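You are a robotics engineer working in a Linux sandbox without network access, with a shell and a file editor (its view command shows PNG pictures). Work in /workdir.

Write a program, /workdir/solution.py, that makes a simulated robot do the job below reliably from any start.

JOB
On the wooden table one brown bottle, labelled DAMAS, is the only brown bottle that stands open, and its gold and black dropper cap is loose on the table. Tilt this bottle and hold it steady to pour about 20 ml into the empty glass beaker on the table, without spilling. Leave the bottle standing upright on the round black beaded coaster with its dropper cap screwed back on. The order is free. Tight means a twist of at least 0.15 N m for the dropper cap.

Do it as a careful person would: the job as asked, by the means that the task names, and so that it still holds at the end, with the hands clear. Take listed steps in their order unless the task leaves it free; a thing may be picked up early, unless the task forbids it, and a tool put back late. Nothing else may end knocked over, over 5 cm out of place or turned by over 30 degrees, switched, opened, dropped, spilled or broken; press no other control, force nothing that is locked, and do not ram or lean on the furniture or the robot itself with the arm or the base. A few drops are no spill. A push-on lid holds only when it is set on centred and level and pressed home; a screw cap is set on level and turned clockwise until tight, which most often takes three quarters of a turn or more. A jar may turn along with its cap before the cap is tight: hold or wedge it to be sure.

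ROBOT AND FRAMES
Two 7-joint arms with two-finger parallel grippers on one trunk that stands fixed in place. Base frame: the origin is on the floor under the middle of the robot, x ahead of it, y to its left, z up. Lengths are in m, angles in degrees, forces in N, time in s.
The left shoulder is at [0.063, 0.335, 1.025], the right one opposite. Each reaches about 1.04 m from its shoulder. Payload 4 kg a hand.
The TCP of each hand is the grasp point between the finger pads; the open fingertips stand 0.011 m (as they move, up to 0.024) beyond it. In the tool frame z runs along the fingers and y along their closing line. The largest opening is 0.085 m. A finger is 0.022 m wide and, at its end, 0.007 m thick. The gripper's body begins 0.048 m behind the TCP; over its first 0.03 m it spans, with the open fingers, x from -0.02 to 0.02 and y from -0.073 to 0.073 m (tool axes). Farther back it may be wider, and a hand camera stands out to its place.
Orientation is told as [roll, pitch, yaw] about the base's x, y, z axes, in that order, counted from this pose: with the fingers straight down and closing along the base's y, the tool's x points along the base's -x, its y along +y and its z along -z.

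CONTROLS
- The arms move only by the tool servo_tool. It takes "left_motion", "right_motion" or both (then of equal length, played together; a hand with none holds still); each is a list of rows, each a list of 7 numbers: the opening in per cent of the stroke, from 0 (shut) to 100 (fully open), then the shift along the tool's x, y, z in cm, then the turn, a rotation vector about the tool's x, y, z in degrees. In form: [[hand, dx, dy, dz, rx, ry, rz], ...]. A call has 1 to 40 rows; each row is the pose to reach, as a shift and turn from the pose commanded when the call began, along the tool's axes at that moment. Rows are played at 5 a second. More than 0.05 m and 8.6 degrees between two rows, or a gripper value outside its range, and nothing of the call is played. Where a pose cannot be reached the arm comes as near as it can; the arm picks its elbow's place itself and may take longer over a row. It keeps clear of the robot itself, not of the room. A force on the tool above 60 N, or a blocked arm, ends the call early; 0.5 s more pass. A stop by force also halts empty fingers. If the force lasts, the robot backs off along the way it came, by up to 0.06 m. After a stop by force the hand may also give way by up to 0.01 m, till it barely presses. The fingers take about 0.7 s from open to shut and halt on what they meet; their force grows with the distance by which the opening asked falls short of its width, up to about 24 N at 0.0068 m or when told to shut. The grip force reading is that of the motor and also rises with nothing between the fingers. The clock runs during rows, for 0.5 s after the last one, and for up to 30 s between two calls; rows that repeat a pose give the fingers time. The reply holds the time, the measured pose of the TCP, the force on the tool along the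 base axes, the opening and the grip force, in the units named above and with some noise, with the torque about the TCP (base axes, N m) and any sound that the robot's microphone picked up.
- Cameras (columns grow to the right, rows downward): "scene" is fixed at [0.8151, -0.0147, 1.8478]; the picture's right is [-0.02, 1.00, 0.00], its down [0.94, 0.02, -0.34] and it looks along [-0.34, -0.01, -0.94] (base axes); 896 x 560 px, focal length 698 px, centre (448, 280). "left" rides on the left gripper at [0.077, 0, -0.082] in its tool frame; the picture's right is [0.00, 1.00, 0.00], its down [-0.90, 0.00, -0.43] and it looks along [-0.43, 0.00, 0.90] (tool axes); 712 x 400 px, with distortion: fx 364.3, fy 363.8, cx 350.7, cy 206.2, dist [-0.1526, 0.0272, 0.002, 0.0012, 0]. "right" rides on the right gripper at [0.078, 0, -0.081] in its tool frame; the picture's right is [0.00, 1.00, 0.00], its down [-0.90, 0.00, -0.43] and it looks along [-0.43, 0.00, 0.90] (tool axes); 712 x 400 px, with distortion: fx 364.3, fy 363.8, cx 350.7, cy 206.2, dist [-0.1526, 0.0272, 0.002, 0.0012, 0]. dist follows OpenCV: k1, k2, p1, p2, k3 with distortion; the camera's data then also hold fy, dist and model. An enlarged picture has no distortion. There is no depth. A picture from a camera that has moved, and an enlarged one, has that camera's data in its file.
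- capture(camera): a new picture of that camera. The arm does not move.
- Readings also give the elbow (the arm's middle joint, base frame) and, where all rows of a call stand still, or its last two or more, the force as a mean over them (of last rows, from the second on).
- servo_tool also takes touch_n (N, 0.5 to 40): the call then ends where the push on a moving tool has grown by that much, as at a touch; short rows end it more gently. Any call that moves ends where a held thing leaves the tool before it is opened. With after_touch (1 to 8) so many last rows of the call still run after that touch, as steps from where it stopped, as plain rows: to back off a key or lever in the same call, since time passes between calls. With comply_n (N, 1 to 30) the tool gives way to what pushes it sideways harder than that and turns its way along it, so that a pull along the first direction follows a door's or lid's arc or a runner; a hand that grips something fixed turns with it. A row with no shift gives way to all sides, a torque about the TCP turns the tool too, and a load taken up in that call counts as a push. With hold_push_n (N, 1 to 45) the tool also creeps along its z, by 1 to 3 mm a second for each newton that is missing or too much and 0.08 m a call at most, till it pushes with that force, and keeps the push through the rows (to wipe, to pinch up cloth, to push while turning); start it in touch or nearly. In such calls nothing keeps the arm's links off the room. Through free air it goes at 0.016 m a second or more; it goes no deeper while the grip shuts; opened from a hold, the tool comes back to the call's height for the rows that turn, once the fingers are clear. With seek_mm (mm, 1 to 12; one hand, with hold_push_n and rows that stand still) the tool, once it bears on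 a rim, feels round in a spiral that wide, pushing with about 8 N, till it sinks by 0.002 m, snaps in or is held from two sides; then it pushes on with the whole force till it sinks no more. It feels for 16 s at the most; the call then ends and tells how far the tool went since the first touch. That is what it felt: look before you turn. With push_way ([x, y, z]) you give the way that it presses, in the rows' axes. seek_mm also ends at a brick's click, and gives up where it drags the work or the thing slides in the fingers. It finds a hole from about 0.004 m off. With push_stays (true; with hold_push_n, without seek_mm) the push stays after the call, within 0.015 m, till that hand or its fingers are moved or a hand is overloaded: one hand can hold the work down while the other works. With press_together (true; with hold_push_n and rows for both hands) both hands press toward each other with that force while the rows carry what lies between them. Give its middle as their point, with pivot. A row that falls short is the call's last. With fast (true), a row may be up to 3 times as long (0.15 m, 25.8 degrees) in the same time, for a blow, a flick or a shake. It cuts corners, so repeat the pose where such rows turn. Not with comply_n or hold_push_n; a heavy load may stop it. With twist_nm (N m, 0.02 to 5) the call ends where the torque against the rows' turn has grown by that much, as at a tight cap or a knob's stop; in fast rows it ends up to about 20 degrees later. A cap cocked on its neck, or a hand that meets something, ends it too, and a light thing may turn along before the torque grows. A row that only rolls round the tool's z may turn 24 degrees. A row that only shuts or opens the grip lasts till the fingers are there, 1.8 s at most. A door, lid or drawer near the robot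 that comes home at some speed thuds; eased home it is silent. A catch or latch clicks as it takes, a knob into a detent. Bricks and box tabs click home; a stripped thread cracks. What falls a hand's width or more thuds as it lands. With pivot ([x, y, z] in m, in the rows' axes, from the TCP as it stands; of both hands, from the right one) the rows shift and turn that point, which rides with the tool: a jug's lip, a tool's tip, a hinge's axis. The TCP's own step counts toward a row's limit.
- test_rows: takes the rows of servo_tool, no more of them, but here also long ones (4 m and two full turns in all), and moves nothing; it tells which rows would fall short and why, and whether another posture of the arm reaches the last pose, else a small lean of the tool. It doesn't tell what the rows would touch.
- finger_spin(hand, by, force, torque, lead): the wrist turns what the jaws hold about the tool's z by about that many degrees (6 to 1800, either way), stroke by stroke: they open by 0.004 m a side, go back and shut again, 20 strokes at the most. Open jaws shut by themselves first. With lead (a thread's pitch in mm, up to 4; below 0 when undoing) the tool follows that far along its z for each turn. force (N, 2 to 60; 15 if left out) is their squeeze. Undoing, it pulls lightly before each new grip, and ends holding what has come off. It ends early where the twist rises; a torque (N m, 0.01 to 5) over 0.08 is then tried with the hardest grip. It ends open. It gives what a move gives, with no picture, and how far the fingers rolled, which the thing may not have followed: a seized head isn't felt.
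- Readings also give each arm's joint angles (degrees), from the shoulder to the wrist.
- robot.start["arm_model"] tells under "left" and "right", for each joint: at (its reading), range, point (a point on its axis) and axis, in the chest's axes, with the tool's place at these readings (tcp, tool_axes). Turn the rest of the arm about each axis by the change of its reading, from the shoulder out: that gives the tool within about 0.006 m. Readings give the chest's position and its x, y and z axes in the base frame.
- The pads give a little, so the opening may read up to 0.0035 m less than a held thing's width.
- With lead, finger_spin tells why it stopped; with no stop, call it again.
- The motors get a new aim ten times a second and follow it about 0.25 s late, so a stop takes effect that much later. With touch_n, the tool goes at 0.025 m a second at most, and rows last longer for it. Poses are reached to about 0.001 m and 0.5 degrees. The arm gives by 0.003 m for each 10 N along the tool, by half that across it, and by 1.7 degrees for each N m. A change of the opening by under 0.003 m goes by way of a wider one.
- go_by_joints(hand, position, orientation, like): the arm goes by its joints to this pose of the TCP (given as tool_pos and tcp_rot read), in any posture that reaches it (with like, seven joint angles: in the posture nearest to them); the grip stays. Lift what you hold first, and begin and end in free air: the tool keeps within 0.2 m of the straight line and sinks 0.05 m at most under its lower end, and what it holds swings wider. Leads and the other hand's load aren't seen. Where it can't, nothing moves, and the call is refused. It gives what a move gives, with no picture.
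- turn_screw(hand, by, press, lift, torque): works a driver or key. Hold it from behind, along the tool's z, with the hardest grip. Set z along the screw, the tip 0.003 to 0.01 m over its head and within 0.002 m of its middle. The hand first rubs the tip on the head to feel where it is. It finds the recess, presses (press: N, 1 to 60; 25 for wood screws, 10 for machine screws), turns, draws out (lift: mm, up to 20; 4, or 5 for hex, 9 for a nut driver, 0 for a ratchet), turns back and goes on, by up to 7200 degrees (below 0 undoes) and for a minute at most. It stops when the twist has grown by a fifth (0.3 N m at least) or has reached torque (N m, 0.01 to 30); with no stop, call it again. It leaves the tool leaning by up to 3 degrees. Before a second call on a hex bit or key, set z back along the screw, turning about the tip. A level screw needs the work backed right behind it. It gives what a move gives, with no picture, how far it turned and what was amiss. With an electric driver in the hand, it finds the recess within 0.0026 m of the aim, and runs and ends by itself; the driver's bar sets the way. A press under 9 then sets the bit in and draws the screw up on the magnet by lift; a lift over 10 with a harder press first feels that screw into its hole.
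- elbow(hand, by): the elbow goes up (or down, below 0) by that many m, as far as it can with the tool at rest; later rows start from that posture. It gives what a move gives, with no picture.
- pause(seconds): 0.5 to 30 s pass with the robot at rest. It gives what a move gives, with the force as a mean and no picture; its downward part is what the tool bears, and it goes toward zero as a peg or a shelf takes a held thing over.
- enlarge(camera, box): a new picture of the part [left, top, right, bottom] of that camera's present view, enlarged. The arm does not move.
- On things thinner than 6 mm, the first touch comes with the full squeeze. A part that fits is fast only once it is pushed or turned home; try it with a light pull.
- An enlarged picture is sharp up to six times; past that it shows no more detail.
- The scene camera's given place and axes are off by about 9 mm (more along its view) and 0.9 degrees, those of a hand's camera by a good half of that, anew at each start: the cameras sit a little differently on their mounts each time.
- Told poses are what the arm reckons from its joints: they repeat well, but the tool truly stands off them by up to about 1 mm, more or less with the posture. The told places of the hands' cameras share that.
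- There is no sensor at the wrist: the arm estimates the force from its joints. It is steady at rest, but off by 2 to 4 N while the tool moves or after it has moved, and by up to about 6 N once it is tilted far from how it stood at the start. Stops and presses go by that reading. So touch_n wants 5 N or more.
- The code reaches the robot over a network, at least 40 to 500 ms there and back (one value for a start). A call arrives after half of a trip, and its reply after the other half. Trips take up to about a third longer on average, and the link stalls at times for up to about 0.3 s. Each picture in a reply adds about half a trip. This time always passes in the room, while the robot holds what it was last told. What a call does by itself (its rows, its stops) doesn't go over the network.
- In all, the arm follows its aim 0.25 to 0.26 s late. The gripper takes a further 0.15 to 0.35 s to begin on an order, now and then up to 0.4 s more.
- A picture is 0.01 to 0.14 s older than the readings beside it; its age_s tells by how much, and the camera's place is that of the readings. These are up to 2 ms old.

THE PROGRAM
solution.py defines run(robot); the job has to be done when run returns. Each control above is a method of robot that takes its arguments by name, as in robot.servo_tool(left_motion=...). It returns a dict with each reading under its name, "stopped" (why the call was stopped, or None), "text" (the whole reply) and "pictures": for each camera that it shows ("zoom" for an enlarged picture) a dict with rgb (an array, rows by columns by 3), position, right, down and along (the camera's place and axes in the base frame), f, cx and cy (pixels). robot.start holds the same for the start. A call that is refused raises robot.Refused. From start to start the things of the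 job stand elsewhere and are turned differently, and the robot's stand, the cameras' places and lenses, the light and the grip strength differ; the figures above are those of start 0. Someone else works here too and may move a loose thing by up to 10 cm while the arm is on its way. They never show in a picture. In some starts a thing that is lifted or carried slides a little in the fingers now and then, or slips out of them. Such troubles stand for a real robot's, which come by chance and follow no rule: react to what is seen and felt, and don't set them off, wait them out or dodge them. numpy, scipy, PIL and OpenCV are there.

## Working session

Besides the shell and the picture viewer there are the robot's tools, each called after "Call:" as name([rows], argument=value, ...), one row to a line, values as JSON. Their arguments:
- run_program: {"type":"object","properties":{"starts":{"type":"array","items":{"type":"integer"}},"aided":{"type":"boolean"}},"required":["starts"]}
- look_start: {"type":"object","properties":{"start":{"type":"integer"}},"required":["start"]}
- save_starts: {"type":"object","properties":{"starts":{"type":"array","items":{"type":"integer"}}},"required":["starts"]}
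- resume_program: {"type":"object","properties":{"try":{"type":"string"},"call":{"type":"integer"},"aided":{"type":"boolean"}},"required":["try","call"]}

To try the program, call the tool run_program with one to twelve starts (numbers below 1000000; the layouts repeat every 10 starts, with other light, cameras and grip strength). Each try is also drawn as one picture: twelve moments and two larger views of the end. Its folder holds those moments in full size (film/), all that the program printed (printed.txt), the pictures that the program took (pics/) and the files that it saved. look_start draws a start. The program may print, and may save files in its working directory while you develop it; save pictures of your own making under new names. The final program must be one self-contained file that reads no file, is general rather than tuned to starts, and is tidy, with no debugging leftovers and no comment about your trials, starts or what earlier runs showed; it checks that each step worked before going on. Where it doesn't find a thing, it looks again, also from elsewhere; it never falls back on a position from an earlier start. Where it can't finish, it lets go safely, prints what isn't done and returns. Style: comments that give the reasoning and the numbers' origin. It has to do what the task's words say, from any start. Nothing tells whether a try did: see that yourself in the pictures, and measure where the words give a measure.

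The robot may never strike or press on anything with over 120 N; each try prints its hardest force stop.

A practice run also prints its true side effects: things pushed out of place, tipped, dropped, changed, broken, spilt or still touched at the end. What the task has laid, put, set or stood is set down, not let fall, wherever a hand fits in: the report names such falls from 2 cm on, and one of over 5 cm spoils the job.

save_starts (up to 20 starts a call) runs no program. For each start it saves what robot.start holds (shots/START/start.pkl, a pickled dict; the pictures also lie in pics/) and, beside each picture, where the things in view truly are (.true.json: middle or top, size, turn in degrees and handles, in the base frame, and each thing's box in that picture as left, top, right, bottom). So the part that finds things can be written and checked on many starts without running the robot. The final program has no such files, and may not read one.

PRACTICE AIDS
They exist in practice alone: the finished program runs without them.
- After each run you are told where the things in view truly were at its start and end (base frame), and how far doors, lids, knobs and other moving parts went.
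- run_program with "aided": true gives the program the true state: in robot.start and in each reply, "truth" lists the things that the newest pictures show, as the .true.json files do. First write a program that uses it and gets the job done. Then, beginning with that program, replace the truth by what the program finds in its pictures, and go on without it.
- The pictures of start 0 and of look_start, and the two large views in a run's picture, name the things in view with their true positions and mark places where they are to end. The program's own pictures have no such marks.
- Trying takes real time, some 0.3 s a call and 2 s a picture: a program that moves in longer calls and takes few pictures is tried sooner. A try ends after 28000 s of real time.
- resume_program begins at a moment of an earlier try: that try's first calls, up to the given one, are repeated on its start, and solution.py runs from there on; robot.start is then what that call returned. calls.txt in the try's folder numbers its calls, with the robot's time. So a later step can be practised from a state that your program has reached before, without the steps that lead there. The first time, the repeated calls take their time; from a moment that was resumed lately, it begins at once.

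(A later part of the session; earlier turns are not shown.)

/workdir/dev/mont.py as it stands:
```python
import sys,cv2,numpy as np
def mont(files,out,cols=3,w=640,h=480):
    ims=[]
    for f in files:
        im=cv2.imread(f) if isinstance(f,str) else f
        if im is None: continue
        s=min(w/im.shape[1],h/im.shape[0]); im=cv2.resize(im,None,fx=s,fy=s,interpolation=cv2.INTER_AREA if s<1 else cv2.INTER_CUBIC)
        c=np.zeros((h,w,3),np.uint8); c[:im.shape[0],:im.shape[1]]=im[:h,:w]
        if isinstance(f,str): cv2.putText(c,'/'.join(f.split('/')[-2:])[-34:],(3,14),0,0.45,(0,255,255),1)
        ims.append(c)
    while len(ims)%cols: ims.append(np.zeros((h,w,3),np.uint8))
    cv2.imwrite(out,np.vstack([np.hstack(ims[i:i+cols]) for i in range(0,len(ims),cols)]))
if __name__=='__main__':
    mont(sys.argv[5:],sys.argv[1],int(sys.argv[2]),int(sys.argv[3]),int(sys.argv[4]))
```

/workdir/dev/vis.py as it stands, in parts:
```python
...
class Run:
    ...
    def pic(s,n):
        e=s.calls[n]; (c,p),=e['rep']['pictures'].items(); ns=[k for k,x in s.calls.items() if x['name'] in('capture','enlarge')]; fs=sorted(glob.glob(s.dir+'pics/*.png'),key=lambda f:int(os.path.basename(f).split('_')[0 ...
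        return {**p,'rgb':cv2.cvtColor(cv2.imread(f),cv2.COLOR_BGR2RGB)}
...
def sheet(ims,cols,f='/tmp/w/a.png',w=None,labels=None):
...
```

```bash
cd /workdir/runs; for s in 17 18 19 23; do echo "#### $s"; cat 013_start$s/printed.txt | cut -c1-210; done; ls 013_start10
```

```text
#### 17
== prepare after call 0, t=0, wall=0
  [1 0s] note {'bottle': array([ 4. , -3. ,  0.5]), 'beaker': array([ 1. , -4. , -0.5]), 'coaster': array([ 2. , -2. , -0.5]), 'cap': array([-3.7, -9.8, -0.5])}
== pour after call 7, t=23, wall=32
  [10 27s] sight right bottle True err [-1.6  0.4  0.7] sup [[0.63, 0.77, 0.58], [0.63, 0.77, 0.58], [0.63, 0.77, 0.58]] at [0.8184 0.0504 0.9402]  cpu 0.16
  [12 30s] sight right bottle True err [-1.9 -0.1  0.7] sup [[0.38, 0.72, 0.59], [0.38, 0.72, 0.59], [0.38, 0.72, 0.59]] at [0.8181 0.0499 0.9402]  cpu 0.18
  [15 36s] check_load right bottle True err [-0.7  0.5 -0.4] sup [[0.48, 0.6, 0.36], [0.48, 0.61, 0.36], [0.52, 0.52, 0.21]] at [0.8193 0.0505 0.9391] lean 0.0/0 cpu 0.54
  [17 40s] check_load right bottle True err [ 0.7  2.1 -1.2] sup [[0.06, 0.08, 0.13], [0.26, 0.64, 0.23], [0.06, 0.42, 0.43]] at [0.8209 0.052  0.9563] lean 0.2/0 cpu 0.53
  [21 49s] beaker True [-0.3  0.1 -0.3] [0.417 0.205 0.213] [ 0.8597 -0.0999  0.9419]
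  [22 49s] check_load right bottle True err [ 1.1  0.8 -2.4] sup [[0.31, 0.69, 0.2], [0.31, 0.69, 0.2], [0.07, 0.36, 0.39]] at [ 0.8551 -0.1859  1.0241] lean 0.3/0 cpu 0.41
  [24 56s] check_load right bottle True err [ 1.4 -0.7 -2.1] sup [[0.44, 0.56, 0.2], [0.43, 0.56, 0.2], [0.05, 0.39, 0.37]] at [ 0.8593 -0.2366  1.0282] lean 68.1/68 cpu 0.42
  [26 56s] beaker True [-0.1 -1.2 -0.3] [0.365 0.2   0.206] [ 0.8599 -0.1012  0.9424]
tilt 79.5 t 61.4: 2.7 ml 0.048
tilt 81.0 t 64.2: 2.7 ml 0.046
tilt 82.5 t 67.0: 2.7 ml 0.046
tilt 84.0 t 69.8: 2.7 ml 0.047
tilt 84.0 t 72.6: 2.7 ml 0.047
tilt 84.0 t 75.4: 2.7 ml 0.048
tilt 84.0 t 78.3: 2.3 ml 0.048
tilt 85.5 t 81.3: 3.1 ml 0.059
tilt 85.5 t 84.0: 2.3 ml 0.068
tilt 85.5 t 86.9: 2.3 ml 0.069
tilt 85.5 t 89.8: 2.3 ml 0.068
tilt 87.0 t 92.6: 3.8 ml 0.042
tilt 87.0 t 95.4: 11.7 ml 0.045
tilt 87.0 t 98.2: 12.0 ml 0.058
tilt 87.0 t 101.0: 10.9 ml 0.144
tilt 88.5 t 103.9: 16.7 ml 0.044
tilt 88.5 t 106.6: 18.8 ml 0.097
tilt 88.5 t 109.4: 18.8 ml 0.104
tilt 88.5 t 112.3: 17.8 ml 0.118
tilt 90.0 t 115.1: 24.9 ml 0.13
tilt 90.0 t 118.0: 29.6 ml 0.142
tilt 90.0 t 120.9: 30.3 ml 0.141
tilt 90.0 t 123.9: 27.5 ml 0.125
The beaker holds about 28.2 ml.
== park_bottle after call 76, t=135, wall=558
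  [80 150s] note {'cap': array([ -4.6, -16.2,  -0.3])}
Traceback (most recent call last):
  File "solution.py", line 1173, in run
    try: _plain_run(spy)
         ~~~~~~~~~~^^^^^
  File "solution.py", line 1086, in run
    step()
    ~~~~^^
  File "solution.py", line 1170, in g
    return m0(self,*a,**k)
  File "solution.py", line 973, in park_bottle
    raise Unfinished("no room on the table to cap the bottle")
<run_path>.Unfinished: no room on the table to cap the bottle

== end after call 80, t=150, wall=591, began 19:14:13
#### 18
== prepare after call 0, t=0, wall=0
  [1 0s] note {'bottle': array([7. , 1. , 0.5]), 'beaker': array([ 5. ,  2. , -0.5]), 'coaster': array([ 6. ,  5. , -0.5]), 'cap': array([ 0.6, -1.8, -0.5])}
== pour after call 7, t=21, wall=30
  [10 24s] sight right bottle True err [-0.2 -0.7  0.8] sup [[0.73, 0.79, 0.57], [0.73, 0.79, 0.57], [0.73, 0.78, 0.57]] at [0.8198 0.0493 0.9403]  cpu 0.16
  [12 26s] sight right bottle True err [-0.  -0.3  0.8] sup [[0.79, 0.76, 0.54], [0.79, 0.76, 0.54], [0.79, 0.76, 0.54]] at [0.82   0.0497 0.9403]  cpu 0.19
  [15 31s] check_load right bottle True err [ 0.  -0.7  0.9] sup [[0.39, 0.55, 0.42], [0.38, 0.54, 0.42], [0.42, 0.71, 0.22]] at [0.82   0.0493 0.9404] lean 0.0/0 cpu 0.55
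  [17 34s] check_load right bottle True err [-0.2 -0.4  0.1] sup [[0.4, 0.55, 0.41], [0.39, 0.56, 0.42], [0.49, 0.7, 0.22]] at [0.8208 0.0496 0.9806] lean 0.0/0 cpu 0.57
  [21 42s] beaker True [ 0.9 -1.1 -0.2] [0.231 0.164 0.286] [ 0.7169 -0.2031  0.94  ]
  [22 42s] check_load right bottle True err [-0.2 -0.1  0.7] sup [[0.6, 0.67, 0.33], [0.59, 0.67, 0.34], [0.58, 0.73, 0.29]] at [ 0.7138 -0.287   1.0252] lean 0.0/0 cpu 0.55
  [24 48s] check_load right bottle True err [-0.3 -0.3  0.9] sup [[0.42, 0.55, 0.36], [0.42, 0.55, 0.36], [0.31, 0.38, 0.35]] at [ 0.7164 -0.3392  1.0281] lean 68.1/68 cpu 0.51
  [26 48s] beaker True [ 1.  -1.7 -0.2] [0.194 0.153 0.279] [ 0.717  -0.2037  0.9397]
tilt 79.5 t 51.1: 3.4 ml 0.07
tilt 81.0 t 53.2: 3.4 ml 0.069
tilt 82.5 t 55.2: 3.4 ml 0.069
tilt 84.0 t 57.2: 3.4 ml 0.067
tilt 84.0 t 59.2: 3.4 ml 0.067
tilt 84.0 t 61.2: 3.4 ml 0.067
tilt 84.0 t 63.2: 3.4 ml 0.068
tilt 85.5 t 65.3: 3.4 ml 0.066
tilt 85.5 t 67.3: 3.4 ml 0.065
tilt 85.5 t 69.3: 3.4 ml 0.066
tilt 85.5 t 71.3: 3.4 ml 0.065
tilt 87.0 t 73.3: 4.1 ml 0.059
tilt 87.0 t 75.3: 11.7 ml 0.109
tilt 87.0 t 77.3: 11.7 ml 0.112
tilt 87.0 t 79.3: 13.1 ml 0.119
tilt 88.5 t 81.4: 16.3 ml 0.067
tilt 88.5 t 83.4: 18.1 ml 0.12
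tilt 88.5 t 85.4: 17.0 ml 0.143
tilt 88.5 t 87.4: 17.0 ml 0.142
tilt 90.0 t 89.4: 24.6 ml 0.138
tilt 90.0 t 91.4: 26.7 ml 0.14
tilt 90.0 t 93.5: 28.2 ml 0.141
tilt 90.0 t 95.5: 28.2 ml 0.139
The beaker holds about 25.3 ml.
== park_bottle after call 76, t=104, wall=454
  [80 118s] note {'cap': array([ -5. , -14.4,  -0.2])}
  [83 126s] check_load right bottle True err [ 0.1 -0.   0.1] sup [[0.53, 0.58, 0.35], [0.52, 0.59, 0.35], [0.41, 0.3, 0.28]] at [0.6391 0.2514 0.9706] lean 0.4/0 cpu 0.50
   stop 85 stopped in row 8 (right hand): the force on the tool changed by as much as was asked; the commanded pose now l
  [88 134s] sight right bottle True err [-0.2 -1.1  1. ] sup [[0.87, 0.77, 0.61], [0.87, 0.77, 0.61], [0.87, 0.77, 0.61]] at [0.6408 0.2499 0.9405]  cpu 0.16
== fit_cap after call 89, t=137, wall=524
  [92 141s] sight left cap True err [-0.9 -0.8 -0.2] sup [[0.75, 0.76, 0.39, 0.68], [0.75, 0.76, 0.39, 0.68], [0.32, 0.17, 0.04, 0.05]] at [0.6893 0.1092 0.9548]  cpu 0.59
  [94 144s] sight left cap True err [-1.1 -0.9 -0.2] sup [[0.76, 0.63, 0.37, 0.75], [0.76, 0.63, 0.37, 0.75], [0.22, 0.08, 0.05, 0.01]] at [0.6891 0.1091 0.9548]  cpu 0.76
  [105 164s] sight right bottle True err [-0.2 -1.4  1. ] sup [[0.89, 0.72, 0.63], [0.89, 0.72, 0.63], [0.89, 0.72, 0.63]] at [0.6408 0.2496 0.9405]  cpu 0.10
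  [107 166s] sight right bottle True err [-0. -1.  1.] sup [[0.87, 0.75, 0.65], [0.87, 0.75, 0.65], [0.87, 0.75, 0.65]] at [0.641  0.25   0.9405]  cpu 0.14
  [110 171s] check_load right bottle True err [-0.2 -0.9  1.1] sup [[0.63, 0.66, 0.54], [0.63, 0.66, 0.54], [0.65, 0.69, 0.51]] at [0.6408 0.2501 0.9406] lean 0.0/0 cpu 0.44
  [111 171s] check_load left cap True err [ 1.6 -1.1 -0.1] sup [[0.56, 0.29, 0.81, 0.79], [0.56, 0.29, 0.81, 0.79], [0.62, 0.32, 0.79, 0.8]] at [0.5691 0.3    1.1887] lean 0.7/0 cpu 0.32
  [113 171s] sight left bottle True err [ 0.3 -1.2  1. ] sup [[0.51, 0.84, 0.56], [0.51, 0.82, 0.58], [0.51, 0.84, 0.58]] at [0.6413 0.2498 0.9405]  cpu 0.12
  [118 179s] check_load left cap True err [ 3.4 -2.4  0. ] sup [[0.67, 0.36, 0.81, 0.15], [0.67, 0.36, 0.81, 0.15], [0.67, 0.34, 0.79, 0.15]] at [0.6423 0.2501 1.0938] lean 1.9/1 cpu 0.31
  [120 179s] sight left bottle True err [-0.  -0.6  1. ] sup [[0.8, 0.77, 0.47], [0.8, 0.77, 0.47], [0.8, 0.77, 0.48]] at [0.641  0.2504 0.9405]  cpu 0.18
   stop 126 stopped in row 6 (left hand): the force on the tool changed by as much as was asked; the commanded pose now li
collar at 0.1376
  [129 189s] check_load left cap True err [ 1.7 -0.7 -0.1] sup [[0.43, 0.35, 0.65, 0.73], [0.44, 0.35, 0.69, 0.73], [0.45, 0.22, 0.58, 0.73]] at [0.5665 0.3029 1.1897] lean 1.4/3 cpu 0.34
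  [131 189s] sight left bottle True err [ 0.6 -1.4  1. ] sup [[0.37, 0.83, 0.57], [0.37, 0.83, 0.58], [0.37, 0.83, 0.58]] at [0.6416 0.2496 0.9405]  cpu 0.12
  [136 198s] check_load left cap True err [ 1.4 -2.1  0. ] sup [[0.58, 0.3, 0.71, 0.15], [0.6, 0.3, 0.7, 0.15], [0.58, 0.21, 0.63, 0.16]] at [0.6423 0.249  1.0928] lean 0.2/1 cpu 0.34
  [138 198s] sight left bottle True err [ 0.1 -1.   1. ] sup [[0.84, 0.74, 0.39], [0.84, 0.74, 0.39], [0.84, 0.74, 0.39]] at [0.6411 0.25   0.9405]  cpu 0.19
   stop 144 stopped in row 10 (left hand): the force on the tool changed by as much as was asked; the commanded pose now l
collar at 0.1251
== screw_cap after call 146, t=205, wall=711
   stop 152 the twist at the wrist rose to the torque asked for
373.0 the twist at the wrist rose to the torque asked for
== shelve_bottle after call 155, t=267, wall=854
  [159 279s] note {'coaster': array([-1. ,  2. , -0.2]), 'beaker': array([-2. ,  1. , -0.2])}
  [161 282s] check_load right bottle True err [-0.6 -1.   0.4] sup [[0.04, 0.67, 0.48], [0.0, 0.35, 0.2], [0.13, 0.5, 0.33]] at [0.6404 0.2499 0.9759] lean 0.1/0 cpu 0.54
  [163 286s] sight left coaster True err [-2.9  0.4 -0.2] sup [[0.36], [0.36], [0.36]] at [ 0.6571 -0.0606  0.9403]  cpu 0.06
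  [164 286s] check_load right bottle True err [-1.  -0.5  1.2] sup [[0.04, 0.71, 0.38], [0.04, 0.71, 0.37], [0.04, 0.74, 0.43]] at [ 0.6579 -0.0586  0.9757] lean 0.1/0 cpu 0.51
   stop 166 stopped in row 8 (right hand): the force on the tool changed by as much as was asked; the commanded pose now l
== end after call 170, t=296, wall=918, began 19:14:09
#### 19
== prepare after call 0, t=0, wall=0
  [1 0s] note {'bottle': array([ 8. , -3. ,  0.5]), 'beaker': array([ 5. , -5. , -0.5]), 'coaster': array([ 6. , -2. , -0.5]), 'cap': array([ 5.8, -5. , -0.5])}
== pour after call 7, t=21, wall=31
  [10 24s] sight right bottle True err [ 0.1  0.4 -0.1] sup [[0.53, 0.64, 0.56], [0.53, 0.64, 0.56], [0.55, 0.63, 0.56]] at [0.6881 0.0514 0.9394]  cpu 0.13
  [12 26s] sight right bottle True err [ 0.1  0.2 -0.1] sup [[0.68, 0.58, 0.48], [0.68, 0.57, 0.48], [0.68, 0.57, 0.48]] at [0.6881 0.0512 0.9394]  cpu 0.16
  [15 32s] check_load right bottle True err [0.7 1.1 0.5] sup [[0.25, 0.5, 0.27], [0.26, 0.51, 0.25], [0.37, 0.27, 0.23]] at [0.6887 0.0521 0.94  ] lean 0.0/0 cpu 0.56
  [17 34s] check_load right bottle False err [0.7 0.7 0.2] sup [[0.23, 0.46, 0.23], [0.23, 0.46, 0.23], [0.38, 0.18, 0.23]] at [0.6887 0.0517 0.9807] lean 0.0/0 cpu 0.56
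  [21 44s] beaker True [-0.4  0.2 -1.1] [0.29  0.246 0.171] [ 0.8596 -0.0998  0.9407]
  [22 44s] check_load right bottle True err [ 1.2 -0.1 -0.5] sup [[0.54, 0.16, 0.18], [0.54, 0.16, 0.18], [0.52, 0.56, 0.2]] at [ 0.859  -0.1869  1.022 ] lean 1.6/0 cpu 0.52
  [24 49s] check_load right bottle True err [1.4 0.1 0.3] sup [[0.5, 0.47, 0.19], [0.5, 0.48, 0.19], [0.46, 0.33, 0.19]] at [ 0.8595 -0.2369  1.0267] lean 68.2/68 cpu 0.53
  [26 49s] beaker True [ 0.2 -0.1 -1.1] [0.248 0.257 0.163] [ 0.8602 -0.1001  0.9407]
tilt 79.5 t 52.5: 2.3 ml 0.044
tilt 81.0 t 54.7: 2.3 ml 0.044
tilt 82.5 t 56.7: 2.3 ml 0.043
tilt 84.0 t 58.8: 2.3 ml 0.042
tilt 84.0 t 60.9: 2.3 ml 0.042
tilt 84.0 t 63.0: 2.3 ml 0.042
tilt 84.0 t 65.0: 2.3 ml 0.042
tilt 85.5 t 67.1: 2.3 ml 0.061
tilt 85.5 t 69.1: 2.3 ml 0.05
tilt 85.5 t 71.2: 2.3 ml 0.055
tilt 85.5 t 73.2: 2.0 ml 0.059
tilt 87.0 t 75.3: 0.0 ml 0.028
tilt 87.0 t 77.3: 9.2 ml 0.087
tilt 87.0 t 79.4: 11.7 ml 0.047
tilt 87.0 t 81.5: 11.7 ml 0.046
tilt 88.5 t 83.6: 15.6 ml 0.053
tilt 88.5 t 85.7: 18.5 ml 0.09
tilt 88.5 t 87.9: 16.7 ml 0.107
tilt 88.5 t 90.0: 17.4 ml 0.103
tilt 90.0 t 92.2: 24.2 ml 0.125
tilt 90.0 t 94.2: 25.7 ml 0.144
tilt 90.0 t 96.3: 26.0 ml 0.138
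tilt 90.0 t 98.4: 27.1 ml 0.139
The beaker holds about 24.9 ml.
== park_bottle after call 76, t=107, wall=453
  [80 121s] note {'cap': array([ -4. , -14.4,  -1.1])}
  [83 129s] check_load right bottle True err [ 0.   1.3 -0.8] sup [[0.51, 0.55, 0.17], [0.52, 0.55, 0.17], [0.41, 0.32, 0.15]] at [0.6498 0.2503 0.9687] lean 0.2/2 cpu 0.50
   stop 85 stopped in row 7 (right hand): the force on the tool changed by as much as was asked; the commanded pose now l
  [88 136s] sight right bottle True err [-0.2 -0.1  0.4] sup [[0.51, 0.62, 0.46], [0.5, 0.62, 0.45], [0.5, 0.62, 0.46]] at [0.6478 0.2469 0.9399]  cpu 0.13
== fit_cap after call 89, t=140, wall=514
  [92 144s] sight left cap True err [-1.3 -0.5 -1.1] sup [[0.78, 0.76, 0.47, 0.65], [0.78, 0.76, 0.47, 0.65], [0.31, 0.14, 0.05, 0.02]] at [0.6889 0.1096 0.9539]  cpu 0.50
  [94 146s] sight left cap True err [-1.3 -0.7 -1.1] sup [[0.76, 0.88, 0.29, 0.65], [0.76, 0.88, 0.29, 0.65], [0.12, 0.22, 0.25, 0.06]] at [0.6889 0.1093 0.9539]  cpu 0.67
  [105 167s] sight right bottle True err [-0.9 -0.5  0.4] sup [[0.47, 0.56, 0.65], [0.47, 0.56, 0.65], [0.47, 0.56, 0.65]] at [0.6471 0.2465 0.9399]  cpu 0.10
  [107 169s] sight right bottle True err [-0.9 -0.4  0.4] sup [[0.54, 0.55, 0.58], [0.54, 0.55, 0.59], [0.54, 0.55, 0.58]] at [0.6471 0.2466 0.9399]  cpu 0.15
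  [110 174s] check_load right bottle True err [-0.  -0.1 -1.1] sup [[0.7, 0.52, 0.48], [0.68, 0.52, 0.48], [0.69, 0.52, 0.55]] at [0.648  0.2469 0.9394] lean 0.0/0 cpu 0.46
  [111 174s] check_load left cap True err [ 1.2 -1.3  0.2] sup [[0.63, 0.34, 0.79, 0.74], [0.63, 0.34, 0.79, 0.74], [0.66, 0.34, 0.69, 0.74]] at [0.5749 0.2987 1.188 ] lean 0.4/0 cpu 0.32
  [113 174s] sight left bottle True err [ 1.1 -1.3 -0.6] sup [[0.4, 0.82, 0.47], [0.4, 0.82, 0.47], [0.4, 0.82, 0.47]] at [0.6491 0.2457 0.9399]  cpu 0.11
  [118 183s] check_load left cap True err [ 0.4 -1.8  0.3] sup [[0.68, 0.41, 0.68, 0.13], [0.7, 0.41, 0.77, 0.14], [0.67, 0.42, 0.69, 0.13]] at [0.6484 0.2451 1.0921] lean 1.5/1 cpu 0.31
  [120 183s] sight left bottle True err [ 0.7 -1.2 -0.6] sup [[0.88, 0.65, 0.41], [0.88, 0.65, 0.41], [0.88, 0.66, 0.41]] at [0.6487 0.2458 0.9399]  cpu 0.18
   stop 126 stopped in row 12 (left hand): the force on the tool changed by as much as was asked; the commanded pose now l
collar at 0.1250
== screw_cap after call 128, t=191, wall=639
   stop 134 the twist at the wrist rose to the torque asked for
375.0 the twist at the wrist rose to the torque asked for
== shelve_bottle after call 137, t=245, wall=817
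  [141 258s] note {'coaster': array([ 0. ,  3. , -1.1]), 'beaker': 'missing'}
  [143 260s] check_load right bottle True err [-0.3  0.2  0.4] sup [[0.06, 0.47, 0.52], [0.12, 0.21, 0.13], [0.28, 0.07, 0.25]] at [0.6466 0.2453 0.9749] lean 0.1/0 cpu 0.55
  [145 265s] sight left coaster True err [-1.1  0.5 -1.1] sup [[0.43], [0.4], [0.43]] at [ 0.6719 -0.0995  0.9394]  cpu 0.06
  [146 265s] check_load right bottle False err [ 0.2 -0.2  0.4] sup [[0.03, 0.39, 0.42], [0.03, 0.38, 0.42], [0.05, 0.21, 0.24]] at [ 0.673  -0.0972  0.9749] lean 0.1/0 cpu 0.58
   stop 148 stopped in row 7 (right hand): the force on the tool changed by as much as was asked; the commanded pose now l
== end after call 152, t=275, wall=918, began 19:15:31
#### 23
== prepare after call 0, t=0, wall=0
  [1 0s] note {'bottle': array([24. , 31. ,  0.5]), 'beaker': array([19. , 32. , -0.5]), 'coaster': array([24. , 37. , -0.5]), 'cap': array([20.6, 33.2, -0.5])}
== pour after call 7, t=21, wall=28
  [10 24s] sight right bottle True err [-0.1  0.2  0.9] sup [[0.14, 0.14, 0.37], [0.44, 0.77, 0.56], [0.44, 0.77, 0.56]] at [0.7699 0.0502 0.9404]  cpu 0.16
  [12 26s] sight right bottle True err [-0.   0.1  0.9] sup [[0.68, 0.73, 0.48], [0.68, 0.73, 0.48], [0.68, 0.73, 0.48]] at [0.77   0.0501 0.9404]  cpu 0.18
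  [15 30s] check_load right bottle True err [ 0.1 -0.2  1. ] sup [[0.5, 0.51, 0.33], [0.51, 0.51, 0.33], [0.51, 0.61, 0.17]] at [0.7701 0.0498 0.9405] lean 0.0/0 cpu 0.52
  [17 33s] check_load right bottle True err [0.3 0.5 0.7] sup [[0.46, 0.56, 0.36], [0.46, 0.56, 0.36], [0.48, 0.63, 0.15]] at [0.7703 0.0505 0.9802] lean 0.0/0 cpu 0.54
  [21 41s] beaker True [ 0.7 -0.5 -0.1] [0.272 0.127 0.14 ] [ 0.8107 -0.1005  0.9406]
  [22 41s] check_load right bottle True err [-0.1  0.6  0.5] sup [[0.43, 0.62, 0.41], [0.43, 0.62, 0.43], [0.5, 0.79, 0.18]] at [ 0.8056 -0.1835  1.026 ] lean 0.3/0 cpu 0.52
  [24 46s] check_load right bottle True err [ 0.1  0.8 -0.1] sup [[0.46, 0.53, 0.35], [0.47, 0.53, 0.35], [0.48, 0.39, 0.33]] at [ 0.8101 -0.237   1.028 ] lean 68.0/68 cpu 0.49
  [26 46s] beaker True [ 0.2 -0.2 -0.1] [0.276 0.154 0.141] [ 0.8102 -0.1002  0.941 ]
tilt 79.5 t 49.1: 2.7 ml 0.056
tilt 81.0 t 51.0: 2.7 ml 0.054
tilt 82.5 t 52.9: 2.7 ml 0.054
tilt 84.0 t 54.8: 2.7 ml 0.054
tilt 84.0 t 56.6: 2.7 ml 0.054
tilt 84.0 t 58.6: 2.7 ml 0.055
tilt 84.0 t 60.5: 2.7 ml 0.054
tilt 85.5 t 62.4: 2.7 ml 0.054
tilt 85.5 t 64.3: 2.7 ml 0.056
tilt 85.5 t 66.2: 2.7 ml 0.054
tilt 85.5 t 68.1: 2.7 ml 0.055
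tilt 87.0 t 70.0: 3.4 ml 0.052
tilt 87.0 t 71.9: 9.2 ml 0.052
tilt 87.0 t 73.8: 8.4 ml 0.076
tilt 87.0 t 75.7: 7.7 ml 0.13
tilt 88.5 t 77.6: 15.6 ml 0.058
tilt 88.5 t 79.5: 19.2 ml 0.108
tilt 88.5 t 81.4: 18.8 ml 0.115
tilt 88.5 t 83.3: 17.8 ml 0.114
tilt 90.0 t 85.3: 22.8 ml 0.139
tilt 90.0 t 87.1: 26.4 ml 0.113
tilt 90.0 t 89.0: 27.8 ml 0.112
tilt 90.0 t 91.0: 28.5 ml 0.114
The beaker holds about 24.2 ml.
== park_bottle after call 76, t=99, wall=450
  [80 111s] note {'cap': array([ 0.7,  0.1, -0.1])}
  [83 118s] check_load right bottle True err [-0.1  0.1 -0.2] sup [[0.58, 0.6, 0.33], [0.57, 0.6, 0.32], [0.53, 0.44, 0.3]] at [0.5999 0.2511 0.9703] lean 0.0/0 cpu 0.45
   stop 85 stopped in row 7 (right hand): the force on the tool changed by as much as was asked; the commanded pose now l
  [88 126s] sight right bottle True err [-0.6  0.2  0.9] sup [[0.83, 0.7, 0.56], [0.83, 0.7, 0.56], [0.83, 0.7, 0.56]] at [0.6004 0.2502 0.9404]  cpu 0.15
== fit_cap after call 89, t=129, wall=513
  [92 133s] sight left cap True err [-0.3  0.1 -0.1] sup [[0.71, 0.75, 0.28, 0.45], [0.71, 0.75, 0.24, 0.45], [0.71, 0.75, 0.24, 0.45]] at [0.6399 0.1101 0.9549]  cpu 0.51
  [94 135s] sight left cap True err [-0.9 -0.4 -0.1] sup [[0.79, 0.68, 0.26, 0.58], [0.79, 0.68, 0.26, 0.58], [0.21, 0.17, 0.06, 0.04]] at [0.6393 0.1096 0.9549]  cpu 0.76
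  [105 155s] sight right bottle True err [-0.7  0.3  0.9] sup [[0.91, 0.68, 0.58], [0.91, 0.68, 0.58], [0.91, 0.68, 0.58]] at [0.6003 0.2503 0.9404]  cpu 0.10
  [107 157s] sight right bottle True err [-0.4  0.4  0.9] sup [[0.89, 0.64, 0.53], [0.89, 0.64, 0.53], [0.89, 0.64, 0.53]] at [0.6006 0.2504 0.9404]  cpu 0.14
  [110 162s] check_load right bottle True err [-0.5 -0.   1.1] sup [[0.61, 0.65, 0.43], [0.61, 0.65, 0.43], [0.61, 0.64, 0.43]] at [0.6005 0.25   0.9406] lean 0.0/0 cpu 0.42
  [111 162s] check_load left cap True err [ 1.1 -0.6 -0. ] sup [[0.77, 0.23, 0.48, 0.57], [0.78, 0.23, 0.48, 0.57], [0.73, 0.19, 0.53, 0.6]] at [0.5268 0.3016 1.1888] lean 0.4/0 cpu 0.32
  [113 162s] sight left bottle True err [ 0.7 -0.3  0.9] sup [[0.49, 0.85, 0.47], [0.49, 0.85, 0.47], [0.49, 0.84, 0.44]] at [0.6017 0.2497 0.9404]  cpu 0.11
  [118 170s] check_load left cap True err [ 2.8 -1.2 -0.5] sup [[0.69, 0.26, 0.49, 0.1], [0.69, 0.29, 0.49, 0.1], [0.71, 0.26, 0.54, 0.11]] at [0.6033 0.2491 1.0923] lean 0.9/0 cpu 0.31
  [120 170s] sight left bottle True err [0.2 0.2 0.9] sup [[0.7, 0.81, 0.33], [0.7, 0.81, 0.34], [0.7, 0.81, 0.32]] at [0.6012 0.2502 0.9404]  cpu 0.18
   stop 126 stopped in row 10 (left hand): the force on the tool changed by as much as was asked; the commanded pose now l
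collar at 0.1253
== screw_cap after call 128, t=177, wall=639
   stop 134 the twist at the wrist rose to the torque asked for
382.0 the twist at the wrist rose to the torque asked for
== shelve_bottle after call 137, t=231, wall=763
  [141 244s] note {'coaster': array([ 0. ,  3. , -0.1]), 'beaker': array([-2. ,  1. , -0.1])}
  [143 246s] check_load right bottle True err [-0.1  0.3  0.8] sup [[0.05, 0.67, 0.45], [0.01, 0.32, 0.14], [0.11, 0.5, 0.27]] at [0.5999 0.2503 0.9763] lean 0.0/0 cpu 0.54
  [145 251s] sight left coaster True err [ 0.2  1.6 -0.1] sup [[0.44], [0.45], [0.44]] at [ 0.6332 -0.0484  0.9404]  cpu 0.06
  [146 251s] check_load right bottle True err [-0.9 -0.1  0.7] sup [[0.05, 0.68, 0.37], [0.06, 0.68, 0.37], [0.06, 0.74, 0.33]] at [ 0.6334 -0.0471  0.9752] lean 0.3/0 cpu 0.50
   stop 148 stopped in row 8 (right hand): the force on the tool changed by as much as was asked; the commanded pose now l
== end after call 152, t=261, wall=827, began 19:14:12
calls.txt
film
film.png
log.pkl
pics
printed.txt
solution.py
```

```bash
mkdir -p /tmp/w; cd /workdir; cat > /tmp/w/g.py <<'E'
exec(open('/workdir/dev/vis.py').read())
r=Run(sys.argv[1])
ns=[n for n,e in r.calls.items() if e['name']=='enlarge' and 28<n<76]
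ims=[];lab=[]
for n in ns[-15:]:
    ims.append(r.pic(n)['rgb'][...,::-1]); lab.append(n)
sheet(ims,5,labels=lab)
E
python3 /tmp/w/g.py 013_start23
```

```text
(no output)
```

View /tmp/w/a.png

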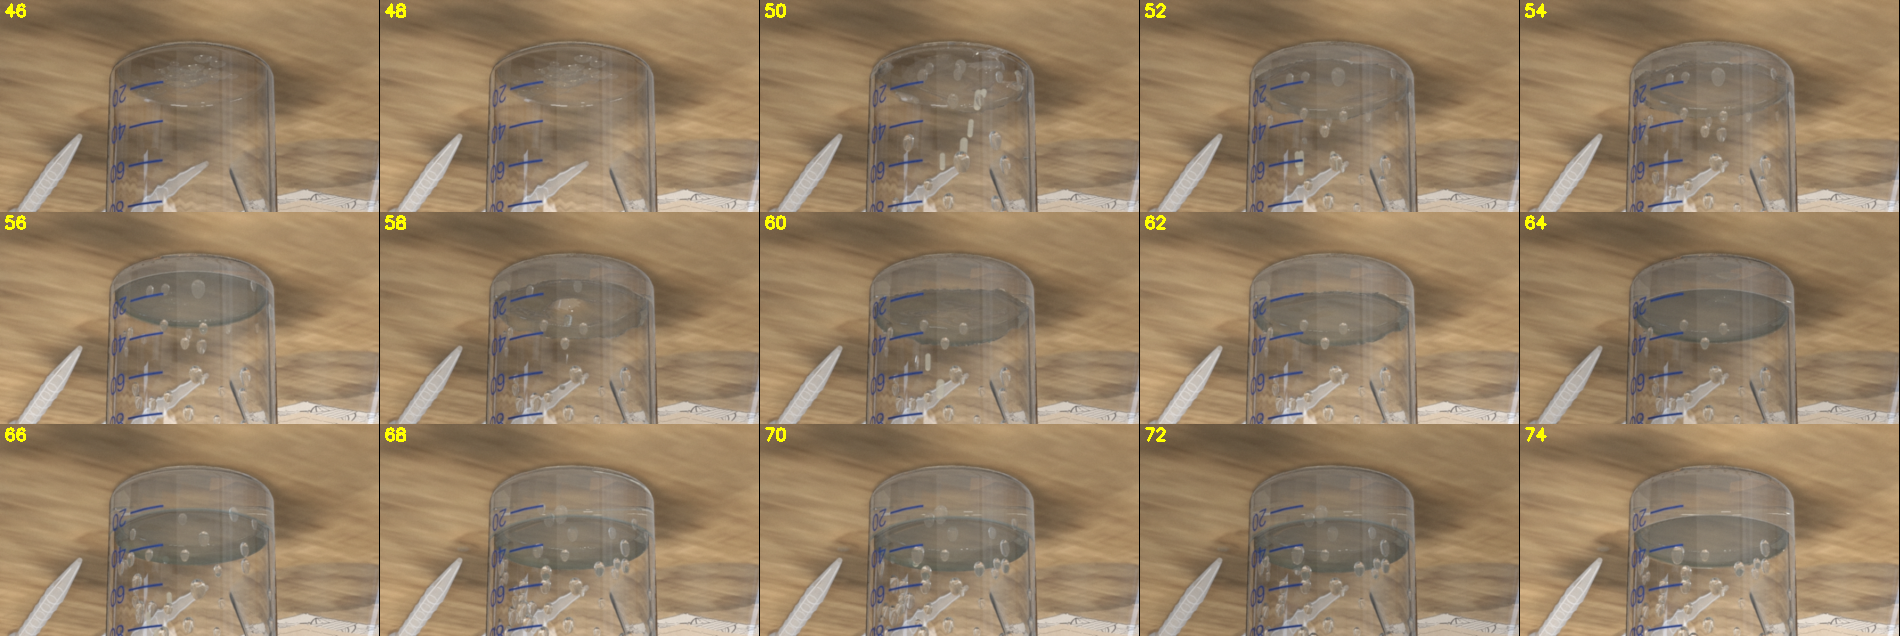

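```bash
cd /workdir; cat > /tmp/w/g.py <<'E'
exec(open('/workdir/dev/vis.py').read())
ims=[];lab=[]
for name,ns in (('013_start23',(62,72,74)),('013_start17',(70,72,74)),('013_start19',(56,64,72))):
  r=Run(name)
  for n in ns:
    im=r.pic(n)['rgb'][::-1,::-1,::-1]; print(im.shape); h,w=im.shape[:2]; ims.append(im[int(h*.2):int(h*.95),int(w*.22):int(w*.78)]); lab.append(f'{name} {n}')
sheet(ims,3,labels=lab,w=600)
E
python3 /tmp/w/g.py
```

```text
(398, 712, 3)
(398, 712, 3)
(398, 712, 3)
(398, 712, 3)
(398, 712, 3)
(398, 712, 3)
(398, 712, 3)
(398, 712, 3)
(398, 712, 3)
```

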